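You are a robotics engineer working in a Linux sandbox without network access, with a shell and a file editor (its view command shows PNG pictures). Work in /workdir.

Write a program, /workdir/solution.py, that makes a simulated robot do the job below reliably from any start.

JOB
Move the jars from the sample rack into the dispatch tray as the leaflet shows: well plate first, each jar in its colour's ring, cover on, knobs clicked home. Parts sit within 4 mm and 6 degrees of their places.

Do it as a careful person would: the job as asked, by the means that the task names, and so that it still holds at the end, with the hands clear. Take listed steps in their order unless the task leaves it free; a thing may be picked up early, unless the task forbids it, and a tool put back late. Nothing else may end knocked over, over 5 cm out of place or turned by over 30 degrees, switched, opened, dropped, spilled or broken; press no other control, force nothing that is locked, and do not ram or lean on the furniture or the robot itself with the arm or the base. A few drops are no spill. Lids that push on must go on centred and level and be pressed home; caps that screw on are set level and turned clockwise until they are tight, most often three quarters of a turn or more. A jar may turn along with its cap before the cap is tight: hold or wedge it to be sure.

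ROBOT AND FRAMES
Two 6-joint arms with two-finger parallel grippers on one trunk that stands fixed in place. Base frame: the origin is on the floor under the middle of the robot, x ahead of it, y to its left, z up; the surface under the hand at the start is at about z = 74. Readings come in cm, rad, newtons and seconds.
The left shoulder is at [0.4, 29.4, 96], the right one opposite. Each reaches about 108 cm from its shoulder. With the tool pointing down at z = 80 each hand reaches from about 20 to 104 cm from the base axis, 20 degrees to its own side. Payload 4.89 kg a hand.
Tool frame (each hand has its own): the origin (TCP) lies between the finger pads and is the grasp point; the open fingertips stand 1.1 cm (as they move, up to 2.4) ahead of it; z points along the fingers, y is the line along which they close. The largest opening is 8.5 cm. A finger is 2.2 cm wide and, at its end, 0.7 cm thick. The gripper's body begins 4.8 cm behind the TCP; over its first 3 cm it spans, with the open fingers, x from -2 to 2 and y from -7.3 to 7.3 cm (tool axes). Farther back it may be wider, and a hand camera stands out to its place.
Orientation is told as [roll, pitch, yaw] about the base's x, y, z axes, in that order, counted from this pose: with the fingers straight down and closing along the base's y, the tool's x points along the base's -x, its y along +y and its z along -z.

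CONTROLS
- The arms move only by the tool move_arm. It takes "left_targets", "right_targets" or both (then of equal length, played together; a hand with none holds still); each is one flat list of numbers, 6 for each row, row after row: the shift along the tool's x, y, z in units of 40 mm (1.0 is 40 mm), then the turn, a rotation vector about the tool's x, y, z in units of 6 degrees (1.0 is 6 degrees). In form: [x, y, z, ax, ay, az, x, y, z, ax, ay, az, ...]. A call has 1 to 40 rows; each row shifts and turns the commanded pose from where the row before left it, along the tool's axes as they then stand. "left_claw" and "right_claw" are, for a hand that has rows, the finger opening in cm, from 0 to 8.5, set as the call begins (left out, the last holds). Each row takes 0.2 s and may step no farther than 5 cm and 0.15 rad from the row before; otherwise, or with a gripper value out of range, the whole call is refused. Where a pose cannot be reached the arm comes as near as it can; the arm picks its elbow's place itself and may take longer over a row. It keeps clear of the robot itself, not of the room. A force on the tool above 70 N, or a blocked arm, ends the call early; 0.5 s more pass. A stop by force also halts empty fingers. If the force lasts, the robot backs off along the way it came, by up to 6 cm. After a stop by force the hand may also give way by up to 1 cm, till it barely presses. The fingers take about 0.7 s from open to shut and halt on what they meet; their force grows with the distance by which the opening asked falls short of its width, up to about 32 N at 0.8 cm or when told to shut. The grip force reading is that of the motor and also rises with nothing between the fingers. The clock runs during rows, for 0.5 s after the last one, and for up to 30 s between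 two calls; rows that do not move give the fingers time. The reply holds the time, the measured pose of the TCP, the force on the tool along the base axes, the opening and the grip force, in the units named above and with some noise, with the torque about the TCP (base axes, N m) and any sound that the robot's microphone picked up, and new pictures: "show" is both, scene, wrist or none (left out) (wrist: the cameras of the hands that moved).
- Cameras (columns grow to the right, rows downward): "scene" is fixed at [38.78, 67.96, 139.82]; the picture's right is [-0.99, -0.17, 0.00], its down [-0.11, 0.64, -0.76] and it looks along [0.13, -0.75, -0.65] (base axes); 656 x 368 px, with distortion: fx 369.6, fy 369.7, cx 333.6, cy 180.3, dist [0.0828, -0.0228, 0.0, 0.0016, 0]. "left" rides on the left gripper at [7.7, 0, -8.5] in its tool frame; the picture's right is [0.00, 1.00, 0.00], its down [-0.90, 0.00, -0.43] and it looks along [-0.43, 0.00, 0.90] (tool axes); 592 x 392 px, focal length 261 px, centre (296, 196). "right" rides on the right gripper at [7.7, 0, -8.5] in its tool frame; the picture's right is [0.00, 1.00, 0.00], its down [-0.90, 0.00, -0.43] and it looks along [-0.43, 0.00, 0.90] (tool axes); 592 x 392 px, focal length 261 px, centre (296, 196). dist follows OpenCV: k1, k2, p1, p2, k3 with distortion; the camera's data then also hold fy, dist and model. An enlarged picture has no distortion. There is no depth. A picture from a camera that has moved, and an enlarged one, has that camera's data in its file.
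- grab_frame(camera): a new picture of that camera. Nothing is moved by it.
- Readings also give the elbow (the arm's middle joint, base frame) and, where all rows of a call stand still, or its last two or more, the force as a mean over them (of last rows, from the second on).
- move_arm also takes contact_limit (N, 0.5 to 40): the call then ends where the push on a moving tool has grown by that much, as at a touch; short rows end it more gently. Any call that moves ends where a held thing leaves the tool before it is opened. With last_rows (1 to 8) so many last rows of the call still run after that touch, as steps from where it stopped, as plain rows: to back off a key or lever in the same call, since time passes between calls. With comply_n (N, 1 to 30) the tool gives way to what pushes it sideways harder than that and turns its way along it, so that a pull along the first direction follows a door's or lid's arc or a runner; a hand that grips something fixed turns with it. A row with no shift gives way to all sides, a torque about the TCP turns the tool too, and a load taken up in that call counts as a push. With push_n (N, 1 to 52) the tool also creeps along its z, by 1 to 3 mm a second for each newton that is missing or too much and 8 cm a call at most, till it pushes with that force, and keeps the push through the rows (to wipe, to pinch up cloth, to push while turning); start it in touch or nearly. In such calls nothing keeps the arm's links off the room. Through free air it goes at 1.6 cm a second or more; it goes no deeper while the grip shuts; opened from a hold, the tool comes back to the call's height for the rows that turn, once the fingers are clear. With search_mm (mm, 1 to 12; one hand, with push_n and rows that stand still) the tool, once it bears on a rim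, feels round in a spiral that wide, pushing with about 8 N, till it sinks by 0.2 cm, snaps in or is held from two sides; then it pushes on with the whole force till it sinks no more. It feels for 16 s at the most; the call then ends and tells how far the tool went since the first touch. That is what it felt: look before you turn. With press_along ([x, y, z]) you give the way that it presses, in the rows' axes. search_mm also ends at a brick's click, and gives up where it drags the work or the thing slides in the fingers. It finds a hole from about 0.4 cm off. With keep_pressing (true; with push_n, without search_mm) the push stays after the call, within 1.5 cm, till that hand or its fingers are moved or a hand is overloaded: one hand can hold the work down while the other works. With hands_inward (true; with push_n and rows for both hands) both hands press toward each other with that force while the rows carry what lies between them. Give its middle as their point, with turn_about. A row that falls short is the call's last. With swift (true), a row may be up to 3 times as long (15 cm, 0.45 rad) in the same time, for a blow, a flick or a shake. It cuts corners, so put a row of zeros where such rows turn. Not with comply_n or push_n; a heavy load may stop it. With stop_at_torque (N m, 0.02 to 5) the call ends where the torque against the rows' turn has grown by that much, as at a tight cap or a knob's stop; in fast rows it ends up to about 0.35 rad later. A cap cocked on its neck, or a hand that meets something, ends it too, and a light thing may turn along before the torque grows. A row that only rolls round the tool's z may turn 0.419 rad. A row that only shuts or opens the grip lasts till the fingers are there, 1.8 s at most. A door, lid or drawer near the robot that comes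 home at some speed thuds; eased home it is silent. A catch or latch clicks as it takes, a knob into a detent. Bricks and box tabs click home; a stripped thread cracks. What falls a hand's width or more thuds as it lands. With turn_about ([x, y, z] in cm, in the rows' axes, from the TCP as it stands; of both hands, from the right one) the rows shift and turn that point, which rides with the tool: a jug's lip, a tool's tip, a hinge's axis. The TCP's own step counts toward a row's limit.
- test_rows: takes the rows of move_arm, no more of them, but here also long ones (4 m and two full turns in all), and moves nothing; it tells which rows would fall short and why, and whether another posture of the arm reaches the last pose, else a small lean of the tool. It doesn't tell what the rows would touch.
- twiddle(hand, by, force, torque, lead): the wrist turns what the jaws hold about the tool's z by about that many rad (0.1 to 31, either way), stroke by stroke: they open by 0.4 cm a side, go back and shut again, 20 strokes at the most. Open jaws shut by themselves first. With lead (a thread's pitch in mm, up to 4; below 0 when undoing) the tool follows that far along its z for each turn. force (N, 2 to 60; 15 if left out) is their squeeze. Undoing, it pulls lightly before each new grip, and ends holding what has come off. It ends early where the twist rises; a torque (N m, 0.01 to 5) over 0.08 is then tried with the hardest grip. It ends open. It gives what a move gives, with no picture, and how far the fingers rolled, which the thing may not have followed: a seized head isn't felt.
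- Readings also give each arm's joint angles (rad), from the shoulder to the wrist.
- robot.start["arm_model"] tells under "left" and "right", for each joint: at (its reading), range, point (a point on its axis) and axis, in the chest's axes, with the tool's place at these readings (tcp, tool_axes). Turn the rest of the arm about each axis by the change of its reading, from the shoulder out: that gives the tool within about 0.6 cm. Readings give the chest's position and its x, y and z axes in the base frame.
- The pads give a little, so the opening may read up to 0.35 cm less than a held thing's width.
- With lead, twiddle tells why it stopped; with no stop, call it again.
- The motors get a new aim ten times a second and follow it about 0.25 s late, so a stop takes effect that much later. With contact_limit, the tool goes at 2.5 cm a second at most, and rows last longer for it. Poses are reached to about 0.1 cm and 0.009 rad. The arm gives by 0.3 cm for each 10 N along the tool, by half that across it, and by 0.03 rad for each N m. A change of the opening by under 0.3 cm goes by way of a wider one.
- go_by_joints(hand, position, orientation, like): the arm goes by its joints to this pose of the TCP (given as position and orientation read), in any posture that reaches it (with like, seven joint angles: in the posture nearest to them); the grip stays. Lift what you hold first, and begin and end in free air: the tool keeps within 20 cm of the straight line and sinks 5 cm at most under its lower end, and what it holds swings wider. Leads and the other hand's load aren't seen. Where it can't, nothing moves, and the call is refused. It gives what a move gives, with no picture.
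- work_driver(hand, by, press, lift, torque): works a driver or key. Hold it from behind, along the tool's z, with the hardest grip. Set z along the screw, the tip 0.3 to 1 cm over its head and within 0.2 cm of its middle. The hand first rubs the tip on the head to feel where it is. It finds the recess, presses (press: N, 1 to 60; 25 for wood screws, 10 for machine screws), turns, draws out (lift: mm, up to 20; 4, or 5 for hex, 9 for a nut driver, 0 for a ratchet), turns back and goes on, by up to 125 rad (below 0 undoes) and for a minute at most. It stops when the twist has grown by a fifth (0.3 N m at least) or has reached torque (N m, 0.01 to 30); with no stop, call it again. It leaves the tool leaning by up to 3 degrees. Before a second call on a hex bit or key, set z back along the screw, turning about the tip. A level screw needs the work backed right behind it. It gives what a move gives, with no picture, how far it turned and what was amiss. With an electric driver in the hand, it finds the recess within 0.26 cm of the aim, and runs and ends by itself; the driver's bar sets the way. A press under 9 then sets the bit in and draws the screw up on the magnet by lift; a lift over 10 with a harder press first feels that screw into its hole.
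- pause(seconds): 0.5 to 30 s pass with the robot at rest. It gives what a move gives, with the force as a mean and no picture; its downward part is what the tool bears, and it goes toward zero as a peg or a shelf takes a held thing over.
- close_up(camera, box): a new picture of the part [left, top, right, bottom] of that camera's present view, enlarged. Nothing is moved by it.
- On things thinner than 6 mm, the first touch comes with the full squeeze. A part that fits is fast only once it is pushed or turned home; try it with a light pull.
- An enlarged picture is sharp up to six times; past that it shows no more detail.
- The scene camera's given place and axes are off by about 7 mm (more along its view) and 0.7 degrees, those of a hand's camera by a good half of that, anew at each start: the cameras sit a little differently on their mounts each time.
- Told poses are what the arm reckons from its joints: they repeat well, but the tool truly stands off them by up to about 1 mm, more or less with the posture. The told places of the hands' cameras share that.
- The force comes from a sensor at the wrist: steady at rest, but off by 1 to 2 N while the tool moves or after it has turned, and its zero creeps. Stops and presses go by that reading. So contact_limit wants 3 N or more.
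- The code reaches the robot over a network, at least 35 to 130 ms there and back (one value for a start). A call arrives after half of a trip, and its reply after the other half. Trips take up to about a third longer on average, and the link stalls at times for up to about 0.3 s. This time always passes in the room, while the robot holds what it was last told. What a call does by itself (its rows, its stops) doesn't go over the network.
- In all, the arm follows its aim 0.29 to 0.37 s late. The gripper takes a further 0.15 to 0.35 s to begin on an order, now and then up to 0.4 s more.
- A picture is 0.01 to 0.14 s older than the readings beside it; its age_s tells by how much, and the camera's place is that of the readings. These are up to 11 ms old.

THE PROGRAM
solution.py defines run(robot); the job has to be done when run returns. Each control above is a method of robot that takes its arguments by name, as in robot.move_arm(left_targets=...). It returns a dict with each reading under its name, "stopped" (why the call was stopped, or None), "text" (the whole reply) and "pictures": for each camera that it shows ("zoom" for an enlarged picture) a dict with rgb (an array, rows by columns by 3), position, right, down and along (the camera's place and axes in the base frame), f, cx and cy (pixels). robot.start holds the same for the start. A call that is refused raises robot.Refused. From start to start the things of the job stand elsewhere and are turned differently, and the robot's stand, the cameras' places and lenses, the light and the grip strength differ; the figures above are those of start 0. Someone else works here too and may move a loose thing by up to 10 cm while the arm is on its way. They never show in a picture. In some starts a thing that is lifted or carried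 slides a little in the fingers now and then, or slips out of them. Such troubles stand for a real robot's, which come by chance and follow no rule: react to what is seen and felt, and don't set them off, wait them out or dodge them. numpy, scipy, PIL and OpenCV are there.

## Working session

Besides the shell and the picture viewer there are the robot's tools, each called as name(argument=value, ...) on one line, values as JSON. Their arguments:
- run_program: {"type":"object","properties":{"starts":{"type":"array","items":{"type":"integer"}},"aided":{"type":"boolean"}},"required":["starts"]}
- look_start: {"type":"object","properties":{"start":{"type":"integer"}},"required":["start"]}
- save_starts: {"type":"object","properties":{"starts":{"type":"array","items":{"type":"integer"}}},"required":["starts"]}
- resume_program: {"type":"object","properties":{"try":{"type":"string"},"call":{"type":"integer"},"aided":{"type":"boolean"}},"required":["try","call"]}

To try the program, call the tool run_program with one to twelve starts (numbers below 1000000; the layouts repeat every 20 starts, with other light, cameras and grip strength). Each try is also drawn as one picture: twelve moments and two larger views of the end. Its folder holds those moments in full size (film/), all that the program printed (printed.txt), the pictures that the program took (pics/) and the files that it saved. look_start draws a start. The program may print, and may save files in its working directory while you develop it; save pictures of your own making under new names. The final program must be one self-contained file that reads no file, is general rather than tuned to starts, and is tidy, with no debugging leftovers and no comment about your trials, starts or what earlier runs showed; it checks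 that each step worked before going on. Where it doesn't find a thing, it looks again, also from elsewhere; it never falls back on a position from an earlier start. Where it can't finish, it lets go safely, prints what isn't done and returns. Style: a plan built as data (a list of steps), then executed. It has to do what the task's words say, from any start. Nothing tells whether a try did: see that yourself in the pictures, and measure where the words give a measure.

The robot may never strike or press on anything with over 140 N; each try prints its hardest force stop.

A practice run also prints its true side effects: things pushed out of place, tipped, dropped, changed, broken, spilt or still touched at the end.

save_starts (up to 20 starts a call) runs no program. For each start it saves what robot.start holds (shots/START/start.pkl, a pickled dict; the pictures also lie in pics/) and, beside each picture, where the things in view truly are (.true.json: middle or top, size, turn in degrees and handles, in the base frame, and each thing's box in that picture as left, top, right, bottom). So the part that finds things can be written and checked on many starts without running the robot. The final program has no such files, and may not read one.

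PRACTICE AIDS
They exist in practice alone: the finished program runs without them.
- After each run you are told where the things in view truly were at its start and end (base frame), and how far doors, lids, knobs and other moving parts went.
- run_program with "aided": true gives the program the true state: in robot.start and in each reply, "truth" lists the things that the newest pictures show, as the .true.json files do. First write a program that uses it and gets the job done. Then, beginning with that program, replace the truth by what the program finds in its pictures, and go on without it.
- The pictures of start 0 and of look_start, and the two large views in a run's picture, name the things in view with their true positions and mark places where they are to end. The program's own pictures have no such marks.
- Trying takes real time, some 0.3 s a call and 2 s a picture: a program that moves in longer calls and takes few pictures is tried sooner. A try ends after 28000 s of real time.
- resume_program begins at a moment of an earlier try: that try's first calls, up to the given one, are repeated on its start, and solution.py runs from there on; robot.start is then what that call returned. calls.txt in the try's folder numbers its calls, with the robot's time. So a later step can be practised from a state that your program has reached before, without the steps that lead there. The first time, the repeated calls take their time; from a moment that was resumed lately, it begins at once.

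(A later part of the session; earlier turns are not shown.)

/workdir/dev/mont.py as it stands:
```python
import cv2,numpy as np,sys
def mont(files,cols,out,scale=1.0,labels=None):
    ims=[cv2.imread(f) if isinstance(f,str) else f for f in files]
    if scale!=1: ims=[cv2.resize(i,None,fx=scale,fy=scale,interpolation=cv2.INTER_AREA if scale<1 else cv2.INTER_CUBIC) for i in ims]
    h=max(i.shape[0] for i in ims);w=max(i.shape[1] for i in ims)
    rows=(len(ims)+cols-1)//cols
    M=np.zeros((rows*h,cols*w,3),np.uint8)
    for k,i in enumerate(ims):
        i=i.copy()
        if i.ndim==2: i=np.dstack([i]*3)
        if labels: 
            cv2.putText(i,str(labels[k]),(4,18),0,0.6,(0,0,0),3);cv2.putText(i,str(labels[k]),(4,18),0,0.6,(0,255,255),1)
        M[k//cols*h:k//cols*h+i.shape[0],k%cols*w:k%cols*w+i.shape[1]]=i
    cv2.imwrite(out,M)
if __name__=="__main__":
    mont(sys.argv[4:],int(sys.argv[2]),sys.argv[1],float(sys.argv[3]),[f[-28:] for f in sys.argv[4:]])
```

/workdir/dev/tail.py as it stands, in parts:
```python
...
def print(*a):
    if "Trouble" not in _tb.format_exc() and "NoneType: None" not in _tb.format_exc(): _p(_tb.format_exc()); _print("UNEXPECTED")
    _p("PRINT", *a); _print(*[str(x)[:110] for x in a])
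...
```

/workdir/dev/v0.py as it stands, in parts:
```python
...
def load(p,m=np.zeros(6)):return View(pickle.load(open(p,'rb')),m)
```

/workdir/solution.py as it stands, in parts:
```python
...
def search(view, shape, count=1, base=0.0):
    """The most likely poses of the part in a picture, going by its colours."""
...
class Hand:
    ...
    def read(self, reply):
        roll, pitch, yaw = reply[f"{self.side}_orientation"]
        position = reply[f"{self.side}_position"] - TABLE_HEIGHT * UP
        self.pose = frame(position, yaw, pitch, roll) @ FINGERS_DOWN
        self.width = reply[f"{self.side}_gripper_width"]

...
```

View /workdir/runs/031_start120/film.png

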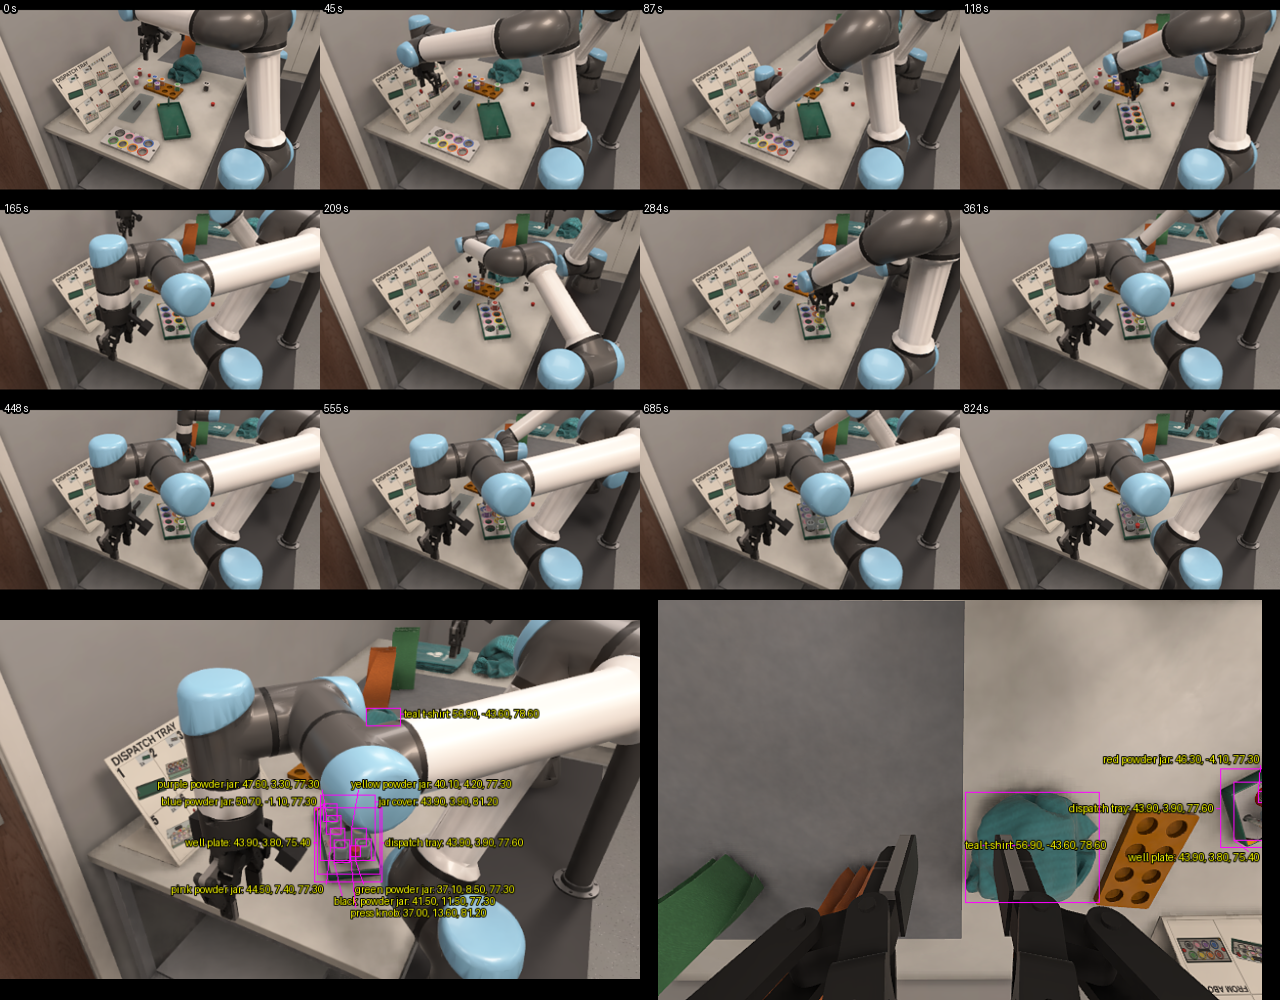

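```bash
cd /workdir && P=runs/031_start120/pics; python3 dev/mont.py view/k120.png 2 1 $P/421_zoom.png $P/427_right.png
```

```text
(no output)
```

View /workdir/view/k120.png

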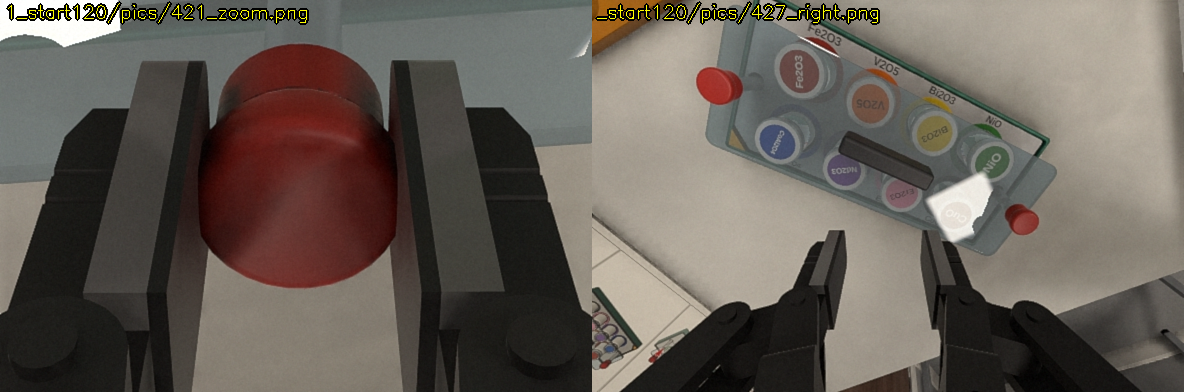

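```bash
cd /workdir && python3 - <<'E'
import json,glob,numpy as np
for run in ['031_start114','031_start120']:
    print(run)
    out=[]
    for f in sorted(glob.glob(f'runs/{run}/pics/*.json')):
        d=json.load(open(f))
        if not out: print(d.keys())
        out.append(f.split('/')[-1][:-5]+' '+str(np.round(d['position']).astype(int).tolist()) if 'position' in d else f)
    print('; '.join(out))
E
```

```text
031_start114
dict_keys(['position', 'right', 'down', 'along', 'f', 'cx', 'cy', 'age_s'])
000_left [56, 26, 113]; 000_right [52, -31, 107]; 000_scene [6, -9, 208]; 006_left [32, 28, 116]; 009_left [54, 30, 116]; 011_left [68, 20, 116]; 014_left [50, 2, 116]; 016_left [28, 0, 116]; 019_zoom [65, 32, 108]; 021_zoom [53, 32, 108]; 024_zoom [53, 32, 92]; 027_zoom [61, 46, 92]; 029_zoom [61, 46, 108]; 032_left [59, 19, 100]; 036_left [62, 44, 92]; 039_left [62, 44, 85]; 046_left [59, 18, 100]; 049_left [62, 45, 107]; 053_left [62, 45, 92]; 056_left [62, 45, 85]; 063_left [56, 13, 94]; 065_left [56, 13, 94]; 071_left [59, 10, 87]; 080_left [59, 18, 100]; 083_left [62, 45, 92]; 086_left [62, 45, 85]; 092_left [56, 14, 94]; 093_left [56, 14, 94]; 097_left [59, 10, 86]; 101_left [59, 10, 108]; 105_zoom [46, -1, 109]; 107_zoom [54, 8, 109]; 109_zoom [54, 8, 93]; 112_zoom [54, 23, 93]; 114_zoom [54, 23, 109]; 116_right [30, -16, 116]; 118_right [52, -14, 116]; 121_right [73, -15, 116]; 125_right [30, 12, 92]; 126_zoom [30, 12, 92]; 129_zoom [30, 12, 87]; 133_right [59, 16, 97]; 134_zoom [59, 16, 97]; 138_zoom [59, 16, 88]; 141_right [59, 16, 93]; 143_right [69, -15, 92]; 144_zoom [69, -15, 92]; 147_zoom [69, -14, 88]; 152_right [56, 10, 97]; 153_zoom [56, 10, 97]; 156_zoom [56, 10, 88]; 160_right [56, 10, 93]; 162_right [62, -7, 92]; 163_zoom [62, -7, 92]; 166_zoom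 [62, -8, 88]; 171_right [57, 5, 97]; 172_zoom [57, 5, 97]; 175_zoom [57, 5, 88]; 178_right [57, 5, 93]; 180_right [46, -15, 92]; 181_zoom [46, -15, 92]; 185_zoom [46, -15, 88]; 190_right [53, -1, 108]; 192_right [60, 19, 108]; 194_right [45, 13, 108]; 196_zoom [52, 1, 96]; 199_zoom [62, -8, 96]; 201_zoom [63, 5, 96]; 203_zoom [46, -17, 96]; 206_right [61, -13, 92]; 207_zoom [61, -13, 92]; 211_zoom [60, -13, 88]; 219_right [51, -8, 108]; 221_right [58, 12, 108]; 224_right [43, 5, 108]; 226_zoom [52, 1, 96]; 228_zoom [63, -8, 96]; 230_zoom [63, 5, 96]; 232_zoom [47, -18, 96]; 245_right [32, 2, 108]; 247_right [47, 16, 108]; 249_right [31, 17, 108]; 251_zoom [36, 9, 100]; 253_zoom [40, -4, 100]; 255_zoom [47, 7, 100]; 257_zoom [22, -5, 100]; 260_right [30, 2, 92]; 261_zoom [30, 2, 92]; 264_zoom [31, 2, 88]; 268_right [53, 1, 97]; 269_zoom [53, 1, 97]; 272_zoom [53, 1, 88]; 275_right [53, 1, 93]; 277_right [63, -20, 92]; 278_zoom [63, -20, 92]; 282_zoom [63, -20, 88]; 286_right [44, 20, 97]; 287_zoom [44, 20, 97]; 290_zoom [44, 20, 88]; 293_right [44, 20, 93]; 298_left [39, -6, 92]; 299_zoom [39, -6, 92]; 302_zoom [38, -6, 87]; 306_left [46, 23, 97]; 307_zoom [46, 23, 97]; 310_zoom [46, 24, 88]; 313_left [46, 24, 93]; 316_left [32, 3, 92]; 317_zoom [32, 3, 92]; 320_zoom [33, 3, 88]; 324_left [56, 19, 97]; 325_zoom [56, 19, 97]; 328_zoom [56, 19, 88]; 331_left [56, 19, 93]; 335_right [51, 0, 92]; 337_right [51, 0, 109]; 339_right [30, -16, 116]; 341_right [52, -14, 116]; 343_right [73, -15, 116]; 346_left [32, 28, 116]; 348_left [54, 30, 116]; 350_left [68, 20, 116]; 352_left [50, 2, 116]; 355_left [28, 0, 117]; 358_right [34, -25, 92]; 359_zoom [34, -25, 92]; 362_zoom [34, -25, 87]; 367_right [47, -10, 108]; 370_right [38, 9, 108]; 372_right [56, 5, 108]; 374_zoom [39, -6,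 97]; 376_zoom [46, -18, 97]; 378_zoom [35, -17, 97]; 380_zoom [49, -5, 97]; 392_right [35, -17, 108]; 394_right [33, 3, 108]; 396_right [23, -9, 108]; 398_zoom [31, -10, 100]; 400_zoom [44, -8, 100]; 402_zoom [37, -19, 100]; 404_zoom [34, -1, 100]; 406_right [29, -9, 93]; 407_zoom [29, -9, 93]; 411_zoom [28, -9, 88]; 415_right [46, 13, 97]; 416_zoom [46, 13, 97]; 419_zoom [46, 13, 88]; 422_right [46, 13, 93]; 425_left [50, 22, 108]; 427_left [49, 19, 100]; 432_right [62, 17, 92]; 435_right [62, 17, 85]; 439_right [46, 15, 94]; 440_right [46, 15, 94]; 443_right [46, 15, 91]; 447_right [48, 15, 100]; 450_right [38, -7, 92]; 451_zoom [38, -7, 92]; 454_zoom [38, -7, 85]; 458_right [53, 20, 94]; 459_zoom [53, 20, 94]; 463_zoom [53, 20, 92]; 469_right [30, -27, 92]; 470_zoom [30, -27, 92]; 473_zoom [30, -27, 85]; 477_right [49, -2, 94]; 478_zoom [49, -2, 94]; 481_zoom [49, -2, 92]; 489_left [49, 19, 100]
031_start120
dict_keys(['position', 'right', 'down', 'along', 'f', 'cx', 'cy', 'age_s'])
000_left [48, 3, 117]; 000_right [51, -47, 108]; 000_scene [5, 92, 156]; 006_left [32, 28, 116]; 009_left [54, 30, 116]; 011_left [68, 20, 116]; 014_left [50, 2, 116]; 016_left [28, 0, 116]; 019_zoom [63, 17, 108]; 021_zoom [51, 20, 108]; 024_zoom [51, 20, 92]; 027_zoom [55, 35, 92]; 029_zoom [55, 35, 108]; 032_left [48, 8, 100]; 036_left [48, 33, 92]; 039_left [48, 33, 85]; 045_left [43, 1, 94]; 046_left [43, 1, 94]; 050_left [43, -4, 86]; 055_left [40, -1, 100]; 059_zoom [40, -12, 109]; 061_zoom [48, -3, 109]; 063_zoom [48, -3, 93]; 066_zoom [40, 10, 93]; 068_zoom [40, 10, 109]; 070_right [30, -16, 116]; 073_right [52, -14, 116]; 075_right [73, -15, 116]; 079_right [76, -28, 92]; 080_zoom [76, -28, 92]; 083_zoom [76, -28, 87]; 089_right [39, -4, 97]; 090_zoom [39, -4, 97]; 093_zoom [39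, -4, 88]; 097_right [39, -4, 93]; 102_left [70, -19, 92]; 103_zoom [70, -19, 92]; 106_zoom [70, -19, 88]; 111_left [39, 6, 97]; 112_zoom [39, 6, 97]; 115_zoom [39, 6, 88]; 118_left [39, 6, 93]; 121_left [65, -13, 92]; 122_zoom [65, -13, 92]; 125_zoom [65, -13, 88]; 130_left [35, 10, 97]; 131_zoom [35, 10, 97]; 134_zoom [35, 10, 88]; 137_left [35, 10, 93]; 140_left [51, -15, 92]; 141_zoom [51, -15, 92]; 144_zoom [51, -15, 88]; 148_left [34, 15, 97]; 149_zoom [34, 15, 97]; 153_zoom [34, 15, 88]; 156_left [34, 15, 93]; 160_right [62, -23, 92]; 161_zoom [62, -23, 92]; 164_zoom [62, -23, 88]; 169_right [60, -21, 108]; 172_right [80, -18, 108]; 174_right [70, -35, 108]; 176_zoom [64, -26, 99]; 178_zoom [75, -18, 99]; 181_zoom [74, -30, 99]; 183_zoom [59, -7, 99]; 186_right [60, -9, 89]; 187_zoom [60, -9, 89]; 190_zoom [60, -9, 85]; 199_right [68, -18, 108]; 202_right [66, -38, 108]; 204_right [40, -27, 108]; 206_zoom [63, -24, 98]; 208_zoom [76, -21, 98]; 210_zoom [71, -32, 98]; 213_zoom [65, -16, 98]; 225_right [35, -17, 108]; 227_right [35, 3, 108]; 230_right [49, -9, 108]; 232_zoom [34, -6, 100]; 234_zoom [36, -19, 100]; 236_zoom [45, -10, 100]; 238_zoom [27, -11, 100]; 240_right [33, -17, 92]; 241_zoom [33, -17, 92]; 245_zoom [33, -17, 88]; 249_right [47, -8, 97]; 250_zoom [47, -8, 97]; 253_zoom [47, -8, 88]; 256_right [47, -8, 93]; 260_left [43, -11, 92]; 261_zoom [43, -11, 92]; 264_zoom [43, -11, 87]; 268_left [48, 11, 97]; 269_zoom [48, 11, 97]; 272_zoom [49, 11, 88]; 276_left [49, 11, 93]; 279_right [75, -25, 93]; 280_zoom [75, -25, 93]; 283_zoom [76, -25, 88]; 288_right [44, 0, 97]; 289_zoom [44, 0, 97]; 292_zoom [44, 0, 88]; 295_right [44, 0, 93]; 298_left [32, -26, 92]; 299_zoom [32, -26, 92]; 302_zoom [32, -26, 87]; 307_left [34, 14, 97]; 308_zoom [34, 14, 97]; 311_zoom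 [34, 13, 88]; 314_left [34, 13, 93]; 316_left [38, 1, 100]; 318_left [38, 1, 100]; 323_right [59, 2, 92]; 326_right [59, 2, 85]; 330_right [38, -1, 94]; 331_right [38, -1, 94]; 334_right [38, -1, 91]; 338_right [39, 0, 100]; 342_right [22, -21, 92]; 343_zoom [22, -21, 92]; 346_zoom [22, -21, 85]; 350_right [49, -13, 94]; 351_zoom [49, -13, 94]; 359_right [72, -37, 92]; 360_zoom [72, -37, 92]; 364_zoom [72, -37, 85]; 369_right [57, -17, 108]; 371_right [55, 4, 108]; 373_right [71, -7, 108]; 375_zoom [63, -17, 97]; 377_zoom [59, -30, 97]; 379_zoom [53, -21, 97]; 382_zoom [71, -26, 97]; 393_right [61, -12, 108]; 396_right [71, 6, 108]; 398_right [78, -12, 108]; 400_zoom [67, -2, 96]; 402_zoom [62, -15, 96]; 404_zoom [74, -10, 96]; 406_zoom [58, -3, 96]; 408_right [60, -11, 92]; 409_zoom [60, -11, 92]; 412_zoom [60, -11, 85]; 417_right [41, 7, 95]; 418_zoom [41, 7, 95]; 421_zoom [41, 7, 92]; 427_right [41, -1, 100]
```

```bash
cd /workdir && P=runs/031_start114/pics; Q=runs/031_start120/pics; python3 dev/mont.py view/slips.png 4 0.55 $P/166_zoom.png $P/185_zoom.png $P/190_right.png $P/211_zoom.png $P/219_right.png $P/226_zoom.png $P/362_zoom.png $P/374_zoom.png $Q/164_zoom.png $Q/169_right.png $Q/190_zoom.png $Q/206_zoom.png $Q/364_zoom.png $Q/369_right.png $P/063_left.png $P/071_left.png; sed -n 160,200p runs/031_start114/calls.txt | tr '\n' ';'
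```

```text
160 398.3 s grab_frame;161 403.2 s move_arm;162 403.3 s grab_frame;163 406.1 s move_arm;164 406.2 s grab_frame;165 409.1 s move_arm;166 409.3 s close_up;167 414.2 s move_arm;168 414.3 s close_up;169 419.2 s move_arm;170 419.4 s close_up;171 424.3 s move_arm;172 424.4 s close_up;173 429.9 s move_arm;174 432.8 s move_arm;175 432.9 s grab_frame;176 433.3 s close_up;177 435.3 s move_arm;178 437.7 s move_arm;179 437.9 s close_up;180 439.7 s move_arm;181 441.5 s move_arm;182 445.8 s move_arm;183 448.3 s move_arm;184 449.9 s move_arm;185 452.2 s move_arm;186 455.5 s move_arm;187 455.6 s grab_frame;188 460.5 s move_arm;189 460.7 s grab_frame;190 463.4 s move_arm;191 463.5 s grab_frame;192 466.5 s move_arm;193 466.6 s close_up;194 471.6 s move_arm;195 471.8 s close_up;196 476.7 s move_arm;197 476.8 s close_up;198 481.8 s move_arm;199 481.9 s close_up;200 490.8 s move_arm;
```

View /workdir/view/slips.png

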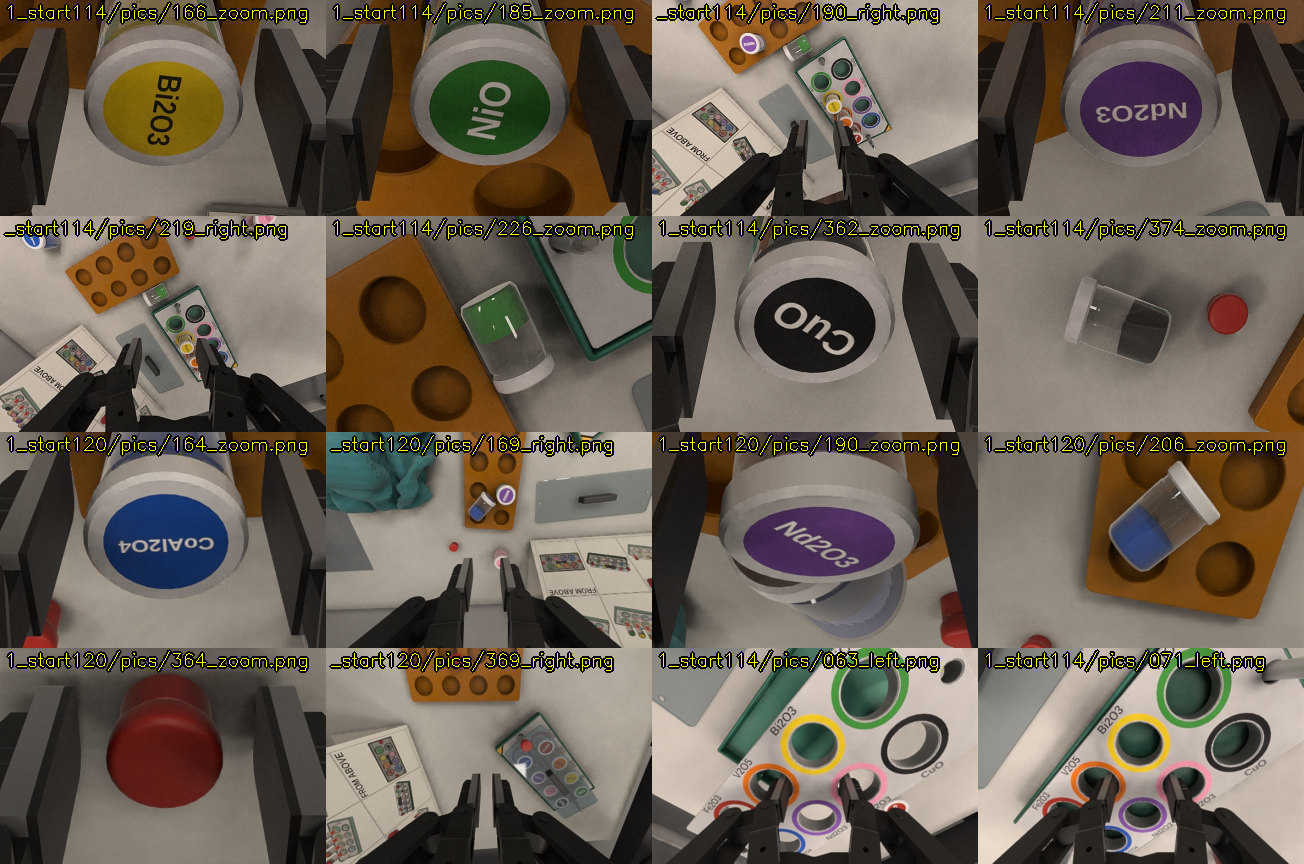

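```bash
cd /workdir && cat src/b_parts.py src/c_vision.py | head -c 29500
```

```text
# ---------------------------------------------------------------- the parts
# Each part's frame lies in the middle of its foot, with x along its length.

WELLS = {"red": (-7.8, 2.7), "orange": (-2.6, 2.7), "yellow": (2.6, 2.7), "green": (7.8, 2.7),
         "blue": (-7.8, -2.7), "purple": (-2.6, -2.7), "pink": (2.6, -2.7), "black": (7.8, -2.7)}
INKS = {"red": (0.85, 0.25, 0.2), "orange": (1.1, 0.6, 0.15), "yellow": (1.1, 1.0, 0.2),
        "green": (0.3, 0.7, 0.3), "blue": (0.2, 0.4, 0.85), "purple": (0.6, 0.35, 0.8),
        "pink": (1.1, 0.75, 0.85), "black": (0.15, 0.15, 0.15)}
POST_X = 11.9
TRAY_FLOOR, TRAY_RIM, POST_SHOULDER, POST_TOP = 0.7, 2.2, 5.9, 7.2
PLATE_TOP, JAR_TOP, KNOB_TOP, COVER_SHEET, COVER_TOP = 1.4, 5.2, 1.8, 0.4, 2.6
LEAFLET_SLOPE, LEAFLET_DEPTH = np.radians(62), 21.0


class Patch(NamedTuple):
    """Points at one height of a part that show a certain colour ('not ...': any other)."""
    colour: str
    height: float
    points: np.ndarray


class Outline(NamedTuple):
    """A part's visible edges, as balls (x, y, z, radius) that fill their rounding."""
    top: np.ndarray
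    foot: np.ndarray      # of a wall of the same colour under the edge
    outward: np.ndarray
    contrast: np.ndarray  # colour inside the edge less colour outside it


class Skin(NamedTuple):
    """Points all over a surface of one colour, with normals as long as their share of its area."""
    colour: str
    points: np.ndarray
    normals: np.ndarray

    def areas(self, directions):
        """What each point shows in each direction; powder does not show from the lid's side."""
        areas = np.maximum(directions @ self.normals.T, 0)
        return areas * ramp(directions[:, 2:], 0.85, 0.65) if "powder" in self.colour else areas


class Solid(NamedTuple):
    """A box, or with a radius an upright cylinder, about the origin of its pose."""
    pose: np.ndarray
    half: tuple
    radius: float = 0.0

    def distance(self, points):
        over = np.abs((points - self.pose[:3, 3]) @ self.pose[:3, :3]) - self.half
        side = length(np.maximum(over[..., :2], 0)) + np.minimum(over[..., :2].max(-1), 0)
        over = np.stack([side - self.radius, over[..., 2]], -1)
        return length(np.maximum(over, 0)) + np.minimum(over.max(-1), 0)

    def at(self, pose):
        return self._replace(pose=pose @ self.pose)

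    def points(self):
        core = lattice(*[(-half, half) for half in self.half], pitch=1.3)
        if self.radius:
            core = (core[:, None] + at_height(circle(self.radius, 10), 0)).reshape(-1, 3)
        return placed(self.pose, core)


def block(size_x, size_y, top):
    return Solid(frame((0, 0, top / 2)), (size_x / 2, size_y / 2, top / 2))


def column(radius, top, x=0.0):
    return Solid(frame((x, 0, top / 2)), (0, 0, top / 2), radius)


def edge(points, outward, height, contrast, rounding=0.0, wall=None):
    """An outline; wall gives the height, the inset and the rounding of the foot of its wall."""
    top = foot = at_height(at_height(points - rounding * outward, height - rounding), rounding)
    if wall:
        base, inset, radius = wall
        foot = at_height(at_height(points - (inset + radius) * outward, base + radius), radius)
    return Outline(top, foot, at_height(outward, 0), np.tile(contrast, (len(points), 1)))


def round_edge(radius, height, contrast, centre=(0, 0), **form):
    return edge(circle(radius, 48, centre), circle(1, 48), height, contrast, **form)


def rectangle(size_x, size_y, corner, pitch):
    """Points along a rectangle's sides, short of its corners, and their outward normals."""
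    points, outward = [], []
    for sign in (-1, 1):
        x, y = sign * size_x / 2, sign * size_y / 2
        for side, normal in (
                (lattice((corner - abs(x), abs(x) - corner), (y, y), pitch=pitch), (0, sign)),
                (lattice((x, x), (corner - abs(y), abs(y) - corner), pitch=pitch), (sign, 0))):
            points.append(side)
            outward.append(np.tile(normal, (len(side), 1)))
    return np.concatenate(points), np.concatenate(outward).astype(float)


def border(size_x, size_y):
    return rectangle(size_x, size_y, 0.2, 0.5)[0]


def joined(*outlines):
    return Outline(*map(np.concatenate, zip(*outlines)))


def revolved(colour, pitch, *profile):
    """The skin of a round body with this profile of (radius, height), from the foot upward."""
    points, normals = [], []
    for start, run in zip(profile, np.diff(profile, axis=0)):
        count = int(length(run) / pitch) + 1
        for radius, height in start + np.outer(np.arange(0.5, count) / count, run):
            around = circle(1, int(2 * np.pi * radius / pitch) + 3)
            points.append(at_height(radius * around, height))
            arc = 2 * np.pi * radius / len(around)
            normals.append(at_height(run[1] * around, -run[0]) * arc / count)
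    return Skin(colour, np.concatenate(points), np.concatenate(normals))


def printed(colour, left, right, up):
    """A line of the leaflet's print, so far up its sloping board."""
    back, height = up * np.cos(LEAFLET_SLOPE), up * np.sin(LEAFLET_SLOPE)
    return Patch(colour, height, lattice((left, right), (back, back), pitch=0.5))


class Grip(NamedTuple):
    width: float
    opening: float  # of the fingers on their way to and from the part
    height: float   # of the point on the part's axis that lies between the pads
    depth: float    # to which the fingertips reach past that point
    yaws: tuple = tuple(np.radians(range(0, 360, 5)))
    tilts: tuple = tuple(np.radians([0, -10, 10, -20, 20, -30, 30, -38, 38]))


class Shape(NamedTuple):
    patches: list
    solids: list
    outline: Outline = None
    grip: Grip = None
    period: float = 0.0  # the turn after which it looks the same again; 0 if it is round
    certainty: float = 0.72  # that a picture must give for it to count as seen
    shaded: bool = False  # its edges may lie in shade: go by the ratio of colours across them
    skins: tuple = ()  # by which it is known from any side, the most striking one first
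    veils: tuple = ()  # solids of its own behind which its edges and colours cannot be trusted

    def screens(self, pose, solids):
        return [*solids, *(veil.at(pose) for veil in self.veils)]


TRAY = Shape(
    [Patch("tray", TRAY_RIM, border(26.3, 12.5)),
     Patch("not tray", TRAY_RIM, border(29.0, 15.2)),
     Patch("key", TRAY_RIM, circle(0.25, 4, (-12.5, -5.6)))],
    [block(26.8, 13.0, TRAY_RIM), column(0.5, POST_TOP, -POST_X), column(0.5, POST_TOP, POST_X)],
    edge(*rectangle(26.8, 13.0, 0.7, 0.35), TRAY_RIM, (-0.6, 0.15, 0.0),
         rounding=0.15, wall=(0, 0, 0.15)),
    period=2 * np.pi)

# The plate is wider than the hand: it is held by the web between two diagonal wells.
PLATE = Shape(
    [Patch(colour, PLATE_TOP, circle(2.15, 20, well)) for colour, well in WELLS.items()],
    [block(25.8, 12.0, PLATE_TOP)],
    joined(*[round_edge(2.4, PLATE_TOP, np.subtract(INKS[colour], 1), well)
             for colour, well in WELLS.items()]),
    Grip(4.7, 6.5, PLATE_TOP, 1.15, np.radians([43.9, 136.1, 223.9, 316.1]), (0,)),
    period=2 * np.pi, certainty=0.35)

COVER = Shape(
    [Patch("handle", COVER_TOP, border(6.2, 0.6)),
     Patch("smoke", COVER_SHEET, border(24.4, 8.2)),
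     Patch("not smoke", COVER_SHEET, border(27.2, 11.0))],
    [block(25.8, 9.6, COVER_SHEET), block(7.0, 1.4, COVER_TOP)],
    joined(edge(*rectangle(25.8, 9.6, 1.0, 0.4), COVER_SHEET, (-0.3, -0.25, -0.25),
                rounding=0.15, wall=(0, 0, 0.15)),
           edge(*rectangle(7.0, 1.4, 0.4, 0.15), COVER_TOP, (-0.35, -0.4, -0.4),
                rounding=0.3, wall=(COVER_SHEET, 0, 0.3))),
    Grip(7.0, 8.5, COVER_TOP, 1.9, np.radians([90, 270]), (0,)),
    period=np.pi)

# The rim shows through the cover, but not in its own colour, nor beside the cover's edge.
CLOSED_TRAY = TRAY._replace(
    patches=[Patch("not tray", TRAY_RIM, border(29.0, 15.2)),
             *[patch._replace(height=POST_SHOULDER + patch.height) for patch in COVER.patches]],
    veils=[Solid(frame((side * x, side * y, POST_SHOULDER + 0.2)), (half_x, half_y, 0.2))
           for x, y, half_x, half_y in ((0, 4.4, 12.8, 0.3), (12.5, 0, 0.3, 4.7))
           for side in (-1, 1)],
    period=np.pi, certainty=0.6)

KNOB = Shape(
    [Patch("knob", KNOB_TOP, circle(0.8, 16)),
     Patch("knob", KNOB_TOP, circle(0.3, 8)),
     Patch("not knob", 1.2, circle(1.7, 24))],
    [column(1.1, KNOB_TOP)],
    round_edge(1.1, KNOB_TOP, (0.12, -0.45, -0.08), rounding=0.27, wall=(0, 0.15, 0)),
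    Grip(2.2, 3.6, 1.3, 1.0),
    skins=(revolved("red shade", 0.2, (0, 0), (0.92, 0), (0.92, 0.9), (1.1, 1.4), (1.08, 1.65),
                    (0.9, KNOB_TOP), (0, KNOB_TOP)),
           revolved("not knob", 0.15, (0, 0), (0.35, 0))))

RACK = Shape(
    [Patch("rack", 1.5, border(21.3, 10.3)),
     Patch("rack", 1.5, lattice((-10, 10), (0, 0), pitch=1)),
     Patch("not rack", 1.5, border(24.3, 13.3))],
    [block(22.5, 11.5, 1.6)], period=np.pi)

LEAFLET = Shape(
    [printed("ink", 11.3, 19.7, 4.8), printed("ink", 11.3, 19.7, 8.5),
     printed("ink", 1.3, 9.2, 6.8), printed("icon", -2.0, -1.0, 12.8),
     printed("table", -19, 0, 2.0), printed("table", 1, 19, 2.5), printed("table", 1, 19, 10.8),
     printed("table", 0.6, 9, 12.8), printed("table", -8.5, -4.5, 12.8),
     printed("table", -9, 9, 15.4)],
    [Solid(frame(roll=LEAFLET_SLOPE) @ frame((0, 14.9, -8)), (21.1, 15.1, 8))], period=2 * np.pi)


def jar_shape(colour):
    lid = np.mean(INKS[colour]) if colour == "pink" else 1.1  # pink stands out by its hue alone
    return Shape(
        [Patch(colour, JAR_TOP, circle(1.1, 24)),
         Patch("not " + colour, JAR_TOP, circle(1.62, 24)),
         Patch("white", JAR_TOP, circle(1.6, 24))],
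        [column(1.8, JAR_TOP)],
        round_edge(1.35, JAR_TOP, np.subtract(INKS[colour], lid)),
        Grip(3.6, 5.0, 4.6, 1.8), shaded=True,
        skins=(revolved(colour + " powder", 0.4, (1.5, 0.1), (1.5, 2.1), (0, 2.1)),
               revolved("white", 0.45, (1.8, 4.3), (1.8, JAR_TOP), (1.35, JAR_TOP)),
               revolved(colour, 0.3, (1.35, JAR_TOP), (0, JAR_TOP))))


# ---------------------------------------------------------------- seeing

# Lowest and highest hue in degrees, and the saturation and brightness that count in full.
HUES = {
    "red": (-12, 13, 0.45, 0.4), "red powder": (-12, 13, 0.3, 0.25),
    "orange": (15, 40, 0.5, 0.5), "orange powder": (13, 24, 0.4, 0.35),
    "yellow": (42, 75, 0.4, 0.5), "yellow powder": (41, 75, 0.35, 0.35),
    "green": (90, 140, 0.35, 0.35), "green powder": (90, 138, 0.2, 0.25),
    "blue": (208, 243, 0.4, 0.35), "blue powder": (208, 243, 0.25, 0.2),
    "purple": (247, 293, 0.3, 0.35), "purple powder": (247, 293, 0.2, 0.25),
    "pink": (297, 354, 0.16, 0.6), "pink powder": (297, 354, 0.16, 0.4),
    "knob": (-12, 14, 0.5, 0.55), "red shade": (-12, 14, 0.5, 0.15),
    "tray": (138, 176, 0.25, 0.15), "key": (28, 75, 0.45, 0.4), "rack": (26, 42, 0.55, 0.2),
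    "icon": (-12, 11, 0.45, 0.3), "cloth": (178, 206, 0.28, 0.08),
}
GAMMA = 2.2


def white_of(rgb):
    """The colour in which a picture shows the table."""
    pixels = rgb[::3, ::3].reshape(-1, 3)
    pixels = pixels[np.ptp(pixels, axis=1) <= 0.3 * pixels.max(1)]
    pixels = pixels[np.argsort(pixels.sum(1))]
    level = pixels[int(0.78 * len(pixels))].mean()
    unclipped = pixels[pixels.max(1) < 252]
    tint = np.median(unclipped[int(0.7 * len(unclipped)):], axis=0)
    return tint * level / tint.mean()


def camera_pose(picture):
    pose = np.eye(4)
    axes = np.column_stack([picture["right"], picture["down"], picture["along"]])
    pose[:3, :3] = Rotation.from_matrix(axes).as_matrix()
    pose[:3, 3] = picture["position"]
    return pose


class Lens(NamedTuple):
    focal: float
    centre: np.ndarray
    size: np.ndarray

    @classmethod
    def of(cls, picture):
        return cls(picture["f"], np.array([picture["cx"], picture["cy"]]) - 0.5,
                   np.array(picture["rgb"].shape[1::-1]))

    def rays(self, pixels):
        return unit(at_height((pixels - self.centre) / self.focal, 1))


class Sight:
    """What a hand's camera can see from one pose."""

    def __init__(self, lens, camera, tool, fingers):
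        self.lens, self.camera, self.tool, self.fingers = lens, camera, tool, fingers
        self.eye = camera[:3, 3]

    def pixels(self, points):
        local = (points - self.eye) @ self.camera[:3, :3]
        depth = np.maximum(local[..., 2:], 1e-3)
        return self.lens.centre + self.lens.focal * local[..., :2] / depth

    def pixel_size(self, points):
        return np.median(length(points - self.eye)) / self.lens.focal

    def shows(self, points, solids=()):
        """Which points are in the picture and hidden neither by a finger nor by a solid."""
        where = self.pixels(points)
        shown = ((where > 3) & (where < self.lens.size - 4)).all(1)
        away, rays = length(self.eye - points), unit(self.eye - points)
        balls = placed(self.tool, self.fingers[:, :3]) - points[:, None]
        along = np.clip(np.einsum("pbk,pk->pb", balls, rays), 0, away[:, None])
        passing = length(balls - along[..., None] * rays[:, None])
        shown &= (passing > self.fingers[:, 3] + 0.1).all(1)
        travelled = np.full(len(points), 0.3)
        for _ in range(20 if solids else 0):
            reached = points + rays * np.minimum(travelled, away)[:, None]
            room = np.min([solid.distance(reached) for solid in solids], axis=0)
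            shown &= room > 0.1
            travelled += np.maximum(room, 0.6)
        return shown


class View(Sight):
    """A picture, white balanced, together with where it was taken from."""

    def __init__(self, picture, camera, tool, fingers, white=None):
        super().__init__(Lens.of(picture), camera, tool, fingers)
        rgb = picture["rgb"].astype(np.float32)
        self.picture = picture
        self.white = white_of(rgb) if white is None else white
        self.rgb = rgb / self.white.astype(np.float32)

    def sample(self, image, points):
        """The image's values where the points (in rows and columns) appear; 0 outside it."""
        where = np.clip(self.pixels(points), -9, 9999).astype(np.float32)
        return cv2.remap(image, where[..., 0], where[..., 1], cv2.INTER_LINEAR)

    @cached_property
    def unobstructed(self):
        """An image that is 0 where the fingers are and 1 elsewhere."""
        ticks = [np.arange(1.5, size, 4) for size in self.lens.size]
        rays = self.lens.rays(np.dstack(np.meshgrid(*ticks)))
        balls = placed(inverse(self.camera) @ self.tool, self.fingers[:, :3])
        grazing = np.sqrt(np.maximum(length(balls) ** 2 - self.fingers[:, 3] ** 2, 0))
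        free = (rays @ balls.T < grazing).all(-1).astype(np.float32)
        return cv2.resize(free, tuple(self.lens.size), interpolation=cv2.INTER_LINEAR)

    @cached_property
    def _hsv(self):
        return cv2.split(cv2.cvtColor(cv2.GaussianBlur(self.rgb, (0, 0), 0.5), cv2.COLOR_RGB2HSV))

    @lru_cache(maxsize=10)
    def likeness(self, colour):
        """An image of how well each pixel has the named colour, from 0 to 1."""
        hue, saturation, value = self._hsv
        if colour.startswith("not "):
            return 1 - self.likeness(colour[4:])
        if colour in HUES:
            low, high, rich, bright = HUES[colour]
            off = np.abs((hue - (low + high) / 2 + 180) % 360 - 180) - (high - low) / 2
            return (ramp(off, 2, -2) * ramp(saturation, rich / 2, rich)
                    * ramp(value, 0.6 * bright, bright))
        if colour == "smoke":
            red, green, blue = cv2.split(cv2.GaussianBlur(self.rgb, (0, 0), 1.2))
            coolness = 1 - 2 * red / np.maximum(green + blue, 0.1)
            return ramp(coolness, 0.025, 0.06) * ramp(saturation, 0.3, 0.2) * ramp(value, 0.3, 0.4)
        return {"white": ramp(saturation, 0.4, 0.2) * ramp(value, 0.55, 0.8),
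                "table": ramp(saturation, 0.14, 0.08) * ramp(value, 0.55, 0.7),
                "black": ramp(value, 0.55, 0.35) * ramp(saturation * value, 0.13, 0.08),
                "black powder": ramp(value, 0.5, 0.38) * ramp(saturation, 0.3, 0.15),
                "handle": ramp(value, 0.55, 0.42) * ramp(saturation * value, 0.1, 0.06),
                "ink": ramp(value * (1 - saturation), 0.8, 0.55)}[colour]


def colour_match(view, shape, pose, solids=()):
    """How well the part's colours show where this pose puts them, from 0 to 1."""
    shares = []
    for patch in shape.patches:
        points = placed(pose, at_height(patch.points, patch.height))
        shown = view.shows(points, shape.screens(pose, solids))
        if shown.mean() > 0.25:
            shares.append(view.sample(view.likeness(patch.colour), points[None, shown]).mean())
    return np.exp(np.log(np.maximum(shares, 0.02)).mean()) if shares else 0.0


def scan(view, shape, centre, span, pitch, yaws, base):
    """Rate the part's colours on a grid of places; gives the grid, best ratings and their yaws."""
    margin = int(max(length(patch.points).max() for patch in shape.patches) / pitch) + 2
    ticks = np.arange(-int(span / pitch) - margin, int(span / pitch) + margin + 1) * pitch
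    grid = np.dstack(np.meshgrid(centre[0] + ticks, centre[1] + ticks))
    layers = {}
    for colour, height in {patch[:2] for patch in shape.patches}:
        evidence = (view.likeness(colour) - 0.4) * view.unobstructed
        layer = view.sample(evidence, at_height(grid, base + height)) + 0.4
        layers[colour, height] = cv2.dilate(layer, np.ones((3, 3))) if pitch > 0.3 else layer
    inner = len(ticks) - 2 * margin
    ratings = np.zeros((len(yaws), inner, inner), np.float32)
    for rating, yaw in zip(ratings, yaws):
        turn = frame(yaw=yaw)[:2, :2]
        for colour, height, points in shape.patches:
            cells = np.rint(points @ turn.T / pitch).astype(int) + margin
            total = sum(layers[colour, height][y:y + inner, x:x + inner] for x, y in cells)
            rating += np.log(np.maximum(total / len(cells), 0.02)) / len(shape.patches)
        rating[:] = cv2.GaussianBlur(np.exp(rating), (3, 3), 0.6)
    return grid[margin:-margin, margin:-margin], ratings.max(0), np.asarray(yaws)[ratings.argmax(0)]


def search(view, shape, count=1, base=0.0):
    """The most likely poses of the part in a picture, going by its colours."""
    span = min(1.1 * view.eye[2], 45)
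    centre = view.eye[:2] + 0.8 * span * view.camera[:2, 2]
    small = max(length(patch.points).max() for patch in shape.patches) < 5
    turn = 0.26 if small else 0.087
    yaws = np.arange(0, shape.period or turn, turn)
    grid, ratings, turns = scan(view, shape, centre, span, 0.2 if small else 0.5, yaws, base)
    poses = []
    for _ in range(count):
        best = np.unravel_index(ratings.argmax(), ratings.shape)
        if ratings[best] < 0.45:
            break
        near = turns[best] + (np.linspace(-turn, turn, 13) if shape.period else np.zeros(1))
        reach = 0.4 if small else 1.5
        places, finer, angles = scan(view, shape, grid[best], reach, 0.1, near, base)
        top = finer > finer.max() - 0.01
        poses.append(frame((*places[top].mean(0), base), angles[top].mean()))
        ratings[length(grid - grid[best]) < 2.5] = 0
    return poses


class Fit(NamedTuple):
    pose: np.ndarray
    support: float  # share of the edge points in view at which an edge was found
    shown: float    # share of the edge points that are in view
    spread: np.ndarray  # covariance of the pose's shift and turn

    def doubt(self, point):
        """Standard deviation of where a point of the part lies, seen from above."""
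        lever = np.c_[np.eye(3), np.cross(np.eye(3), point).T][:2]
        return np.sqrt(np.trace(lever @ self.spread @ lever.T))


def silhouette(view, outline, pose):
    """The outline's points as the camera sees them, and the way across each edge."""
    def grazed(balls):
        centres = placed(pose, balls[:, :3])
        across = unit(np.cross(centres - view.eye, np.cross(UP, outline.outward) @ pose[:3, :3].T))
        return centres + across * balls[:, 3:], across

    top, foot = grazed(outline.top), grazed(outline.foot)
    return np.where(((foot[0] - top[0]) * top[1]).sum(1, keepdims=True) > 0, foot, top)


def edge_offsets(view, points, across, contrast, window, by_ratio=False):
    """How far across each point its edge lies, and how much of the expected contrast it has."""
    def slope_of(values):
        profile = np.einsum("ptk,pk->pt", values, contrast / length(contrast)[:, None] ** 2)
        return -gaussian_filter1d(profile, 2.0, axis=1, order=1, mode="nearest") * inside

    blur = max(0.9 * view.pixel_size(points), window / 6)
    ticks = np.arange(-window - 3 * blur, window + 3 * blur, blur / 2)
    lines = points[:, None] + ticks[:, None] * across[:, None]
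    colours, where = view.sample(view.rgb, lines), view.pixels(lines)
    outside = ((where < 0) | (where > view.lens.size - 1)).any(-1)
    inside = gaussian_filter1d(outside.astype(float), 2.0, axis=1) < 0.001
    brightest = np.maximum(colours.max((1, 2), keepdims=True), 0.5)
    slope = slope_of(brightest * (colours / brightest) ** GAMMA)
    nearness = 1 - 0.4 * (ticks / ticks[0]) ** 2
    merit = (slope_of(np.log(colours + 0.1)) if by_ratio else slope) * nearness
    near = np.abs(ticks - ticks[merit[:, 4:-4].argmax(1) + 4, None]) < 1.1 * blur
    peak = np.where(near, slope, -np.inf)[:, 1:-1].argmax(1) + 1
    before, top, after = (slope[np.arange(len(peak)), peak + shift] for shift in (-1, 0, 1))
    between = np.clip((after - before) / np.maximum(2 * (2 * top - before - after), 1e-6), -1, 1)
    return ticks[peak] + between * blur / 2, 5 * top


def fit(view, shape, guess, freedom, window, solids=()):
    """Move the part from a guess till its outline lies on the picture's edges.

    freedom holds how far off the guess may be in each shift and turn, in the part's axes.
    """
    outline, pose = shape.outline, guess
    prior = np.diag(np.maximum(freedom, 1e-5) ** -2.0)
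    shown = view.shows(silhouette(view, outline, pose)[0], shape.screens(pose, solids))
    if shown.sum() < 8:
        return Fit(guess, 0.0, shown.mean(), inverse(prior))
    for narrowing in (1, 0.7, 0.4, 0.2, 0.1):
        points, across = (part[shown] for part in silhouette(view, outline, pose))
        tolerance = max(1.2 * view.pixel_size(points), 0.05)
        reach = max(window * narrowing, 2.2 * tolerance)
        offsets, strength = edge_offsets(view, points, across, outline.contrast[shown], reach,
                                         shape.shaded)
        axes = pose[:3, :3]
        slopes = np.c_[across @ axes, np.cross(points - pose[:3, 3], across) @ axes]
        drift, step = step_between(guess, pose), np.zeros(6)
        for cutoff in np.geomspace(2 * reach, max(reach / 3, 1.5 * tolerance), 6):
            misfit = np.minimum(np.abs(offsets - slopes @ step) / cutoff, 1)
            weights = ramp(strength, 0.05, 0.25) * (1 - misfit ** 2) ** 2 / tolerance ** 2
            normal = slopes.T @ (weights[:, None] * slopes) + prior
            step = np.linalg.solve(normal, slopes.T @ (weights * offsets) - prior @ drift)
        pose = pose @ motion(step)
    found = (np.abs(offsets - slopes @ step) < tolerance) & (strength > 0.12)
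    return Fit(pose, found.mean(), shown.mean(), inverse(normal))


def best_fit(view, shape, guess, freedom, solids=()):
    """Like fit(), for a guess that may be close or some way off."""
    starts = [((0, 0), window) for window in (0.15, 0.4, 1.0)]
    starts += [(shift, 0.25) for shift in (*circle(0.35, 6), *circle(0.75, 12))]
    best = None
    for shift, window in starts:
        result = fit(view, shape, guess @ frame((*shift, 0)), freedom, window, solids)
        if best is None or result.support > best.support + 0.04:
            best = result
        if best.support > 0.92:
            break
    return best


def leaning_fit(view, shape):
    """The best fit of a flat part that may lean or lie on other things."""
    freedom = freedom_of(shape, 2, 0.3)
    results = [fit(view, shape, pose @ frame(pitch=pitch, roll=roll), freedom, 1.0)
               for base in (0.0, 2.0, 4.0, 6.5) for pose in search(view, shape, 2, base)
               for pitch, roll in product((0, -0.2, 0.2), (0, -0.45, 0.45))]
    likely = sorted(results, key=lambda result: -result.support * result.shown)[:5]
    return max((best_fit(view, shape, result.pose, freedom) for result in likely),
               key=lambda result: result.support * result.shown, default=None)


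def disc(radius):
    return cv2.getStructuringElement(cv2.MORPH_ELLIPSE, (2 * int(radius) + 1,) * 2)


def prominence(view, colour, points):
    """How much of a small blob of this colour shows at each point, and whether that is in view."""
    scale = view.lens.focal / view.eye[2]
    coloured = view.likeness(colour) * view.unobstructed
    thick = cv2.morphologyEx(coloured, cv2.MORPH_OPEN, disc(0.45 * scale))
    blobs = cv2.morphologyEx(thick, cv2.MORPH_TOPHAT, disc(2.5 * scale))
    return (view.sample(cv2.GaussianBlur(blobs, (0, 0), 0.5 * scale), points),
            view.sample(cv2.erode(view.unobstructed, disc(4)), points))


def evidence_of(view, colour, spot):
    """An image that speaks for or against a colour; for white, a narrow bright band speaks most."""
    scale = 1 / view.pixel_size(spot)
    evidence = cv2.morphologyEx(view.likeness(colour), cv2.MORPH_CLOSE, disc(0.17 * scale)) - 0.5
    if colour == "white":
        bands = cv2.morphologyEx(cv2.GaussianBlur(view.rgb.min(2), (0, 0), 1.5), cv2.MORPH_TOPHAT,
                                 disc(0.8 * scale))
        evidence -= 0.5 * ramp(bands, 0.15, 0.04)
    return cv2.GaussianBlur(evidence * view.unobstructed, (0, 0), 0.1 * scale)


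def attitude(views, shape, spot):
    """The pose near a spot at which a small part's colours best fill those in the pictures.

    Also gives the share of its coloured surface at which they then show.
    """
    layers = [(view, skin, evidence_of(view, skin.colour, spot))
              for view, skin in product(views, shape.skins)]

    def tally(poses):
        merit, coloured, whole = 0, 0, 1e-6
        for view, skin, image in layers:
            areas = skin.areas(unit(view.eye - spot) @ poses[:, :3, :3])
            gain = (areas * view.sample(image, placed(poses, skin.points))).sum(1)
            merit = merit + gain
            if skin.colour != "white":
                coloured, whole = coloured + gain, whole + areas.sum(1)
        return merit, 0.5 + coloured / whole

    def improved(poses, pivot):
        chance = np.random.default_rng(0)
        for size in np.geomspace(0.7, 0.02, 20):
            steps = chance.normal(size=(12, 6)) * size * [1, 1, 1, 0.5, 0.5, 0]
            changes = pivot @ motion(np.r_[np.zeros((1, 6)), steps, -steps]) @ inverse(pivot)
            trials = poses[:, None] @ changes
            merits = tally(trials.reshape(-1, 4, 4))[0].reshape(len(poses), -1)
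            kept = np.argsort(-merits.max(1))[:int(0.9 * len(poses)) + 1]
            poses = trials[kept, merits[kept].argmax(1)]
        return poses[0]

    turns = np.array([frame(spot, 2.4 * index, pitch)
                      for index, pitch in enumerate(np.arccos(np.linspace(-1, 1, 40)))])
    pivots = [frame(skin.points.mean(0)) for skin in shape.skins if skin.colour != "white"]
    poses = np.array([improved(turns @ inverse(pivot), pivot) for pivot in pivots])
    merits, shares = tally(poses)
    return poses[merits.argmax()], shares[merits.argmax()]
```

```bash
cd /workdir && python3 - <<'E'
import ast,re
src=open('solution.py').read()
t=ast.parse(src)
names=[]
for n in ast.walk(t):
    if isinstance(n,(ast.FunctionDef,ast.ClassDef)): names.append(n.name)
for n in t.body:
    if isinstance(n,ast.Assign):
        for x in ast.walk(n.targets[0]):
            if isinstance(x,ast.Name): names.append(x.id)
    if isinstance(n,(ast.Import,ast.ImportFrom)):
        names+= [a.asname or a.name for a in n.names]
print('unused:',[n for n in set(names) if len(re.findall(r'\b'+n+r'\b',src))<2])
print([l for l in src.splitlines() if re.search(r'(?i)\b(trial|debug|todo|earlier run|start \d)',l)])
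print([l.strip() for l in src.splitlines() if 'print(' in l])
E
cmp solution.py runs/031_start120/solution.py && echo same
```

```text
unused: []
['            trials = poses[:, None] @ changes', '            merits = tally(trials.reshape(-1, 4, 4))[0].reshape(len(poses), -1)', '            poses = trials[kept, merits[kept].argmax(1)]']
['print(f"While trying to {step.title}: {trouble}.")', 'print("Not done: " + "; ".join(step.title for step in undone) + ".")', 'print("The tray is packed.")']
same
```

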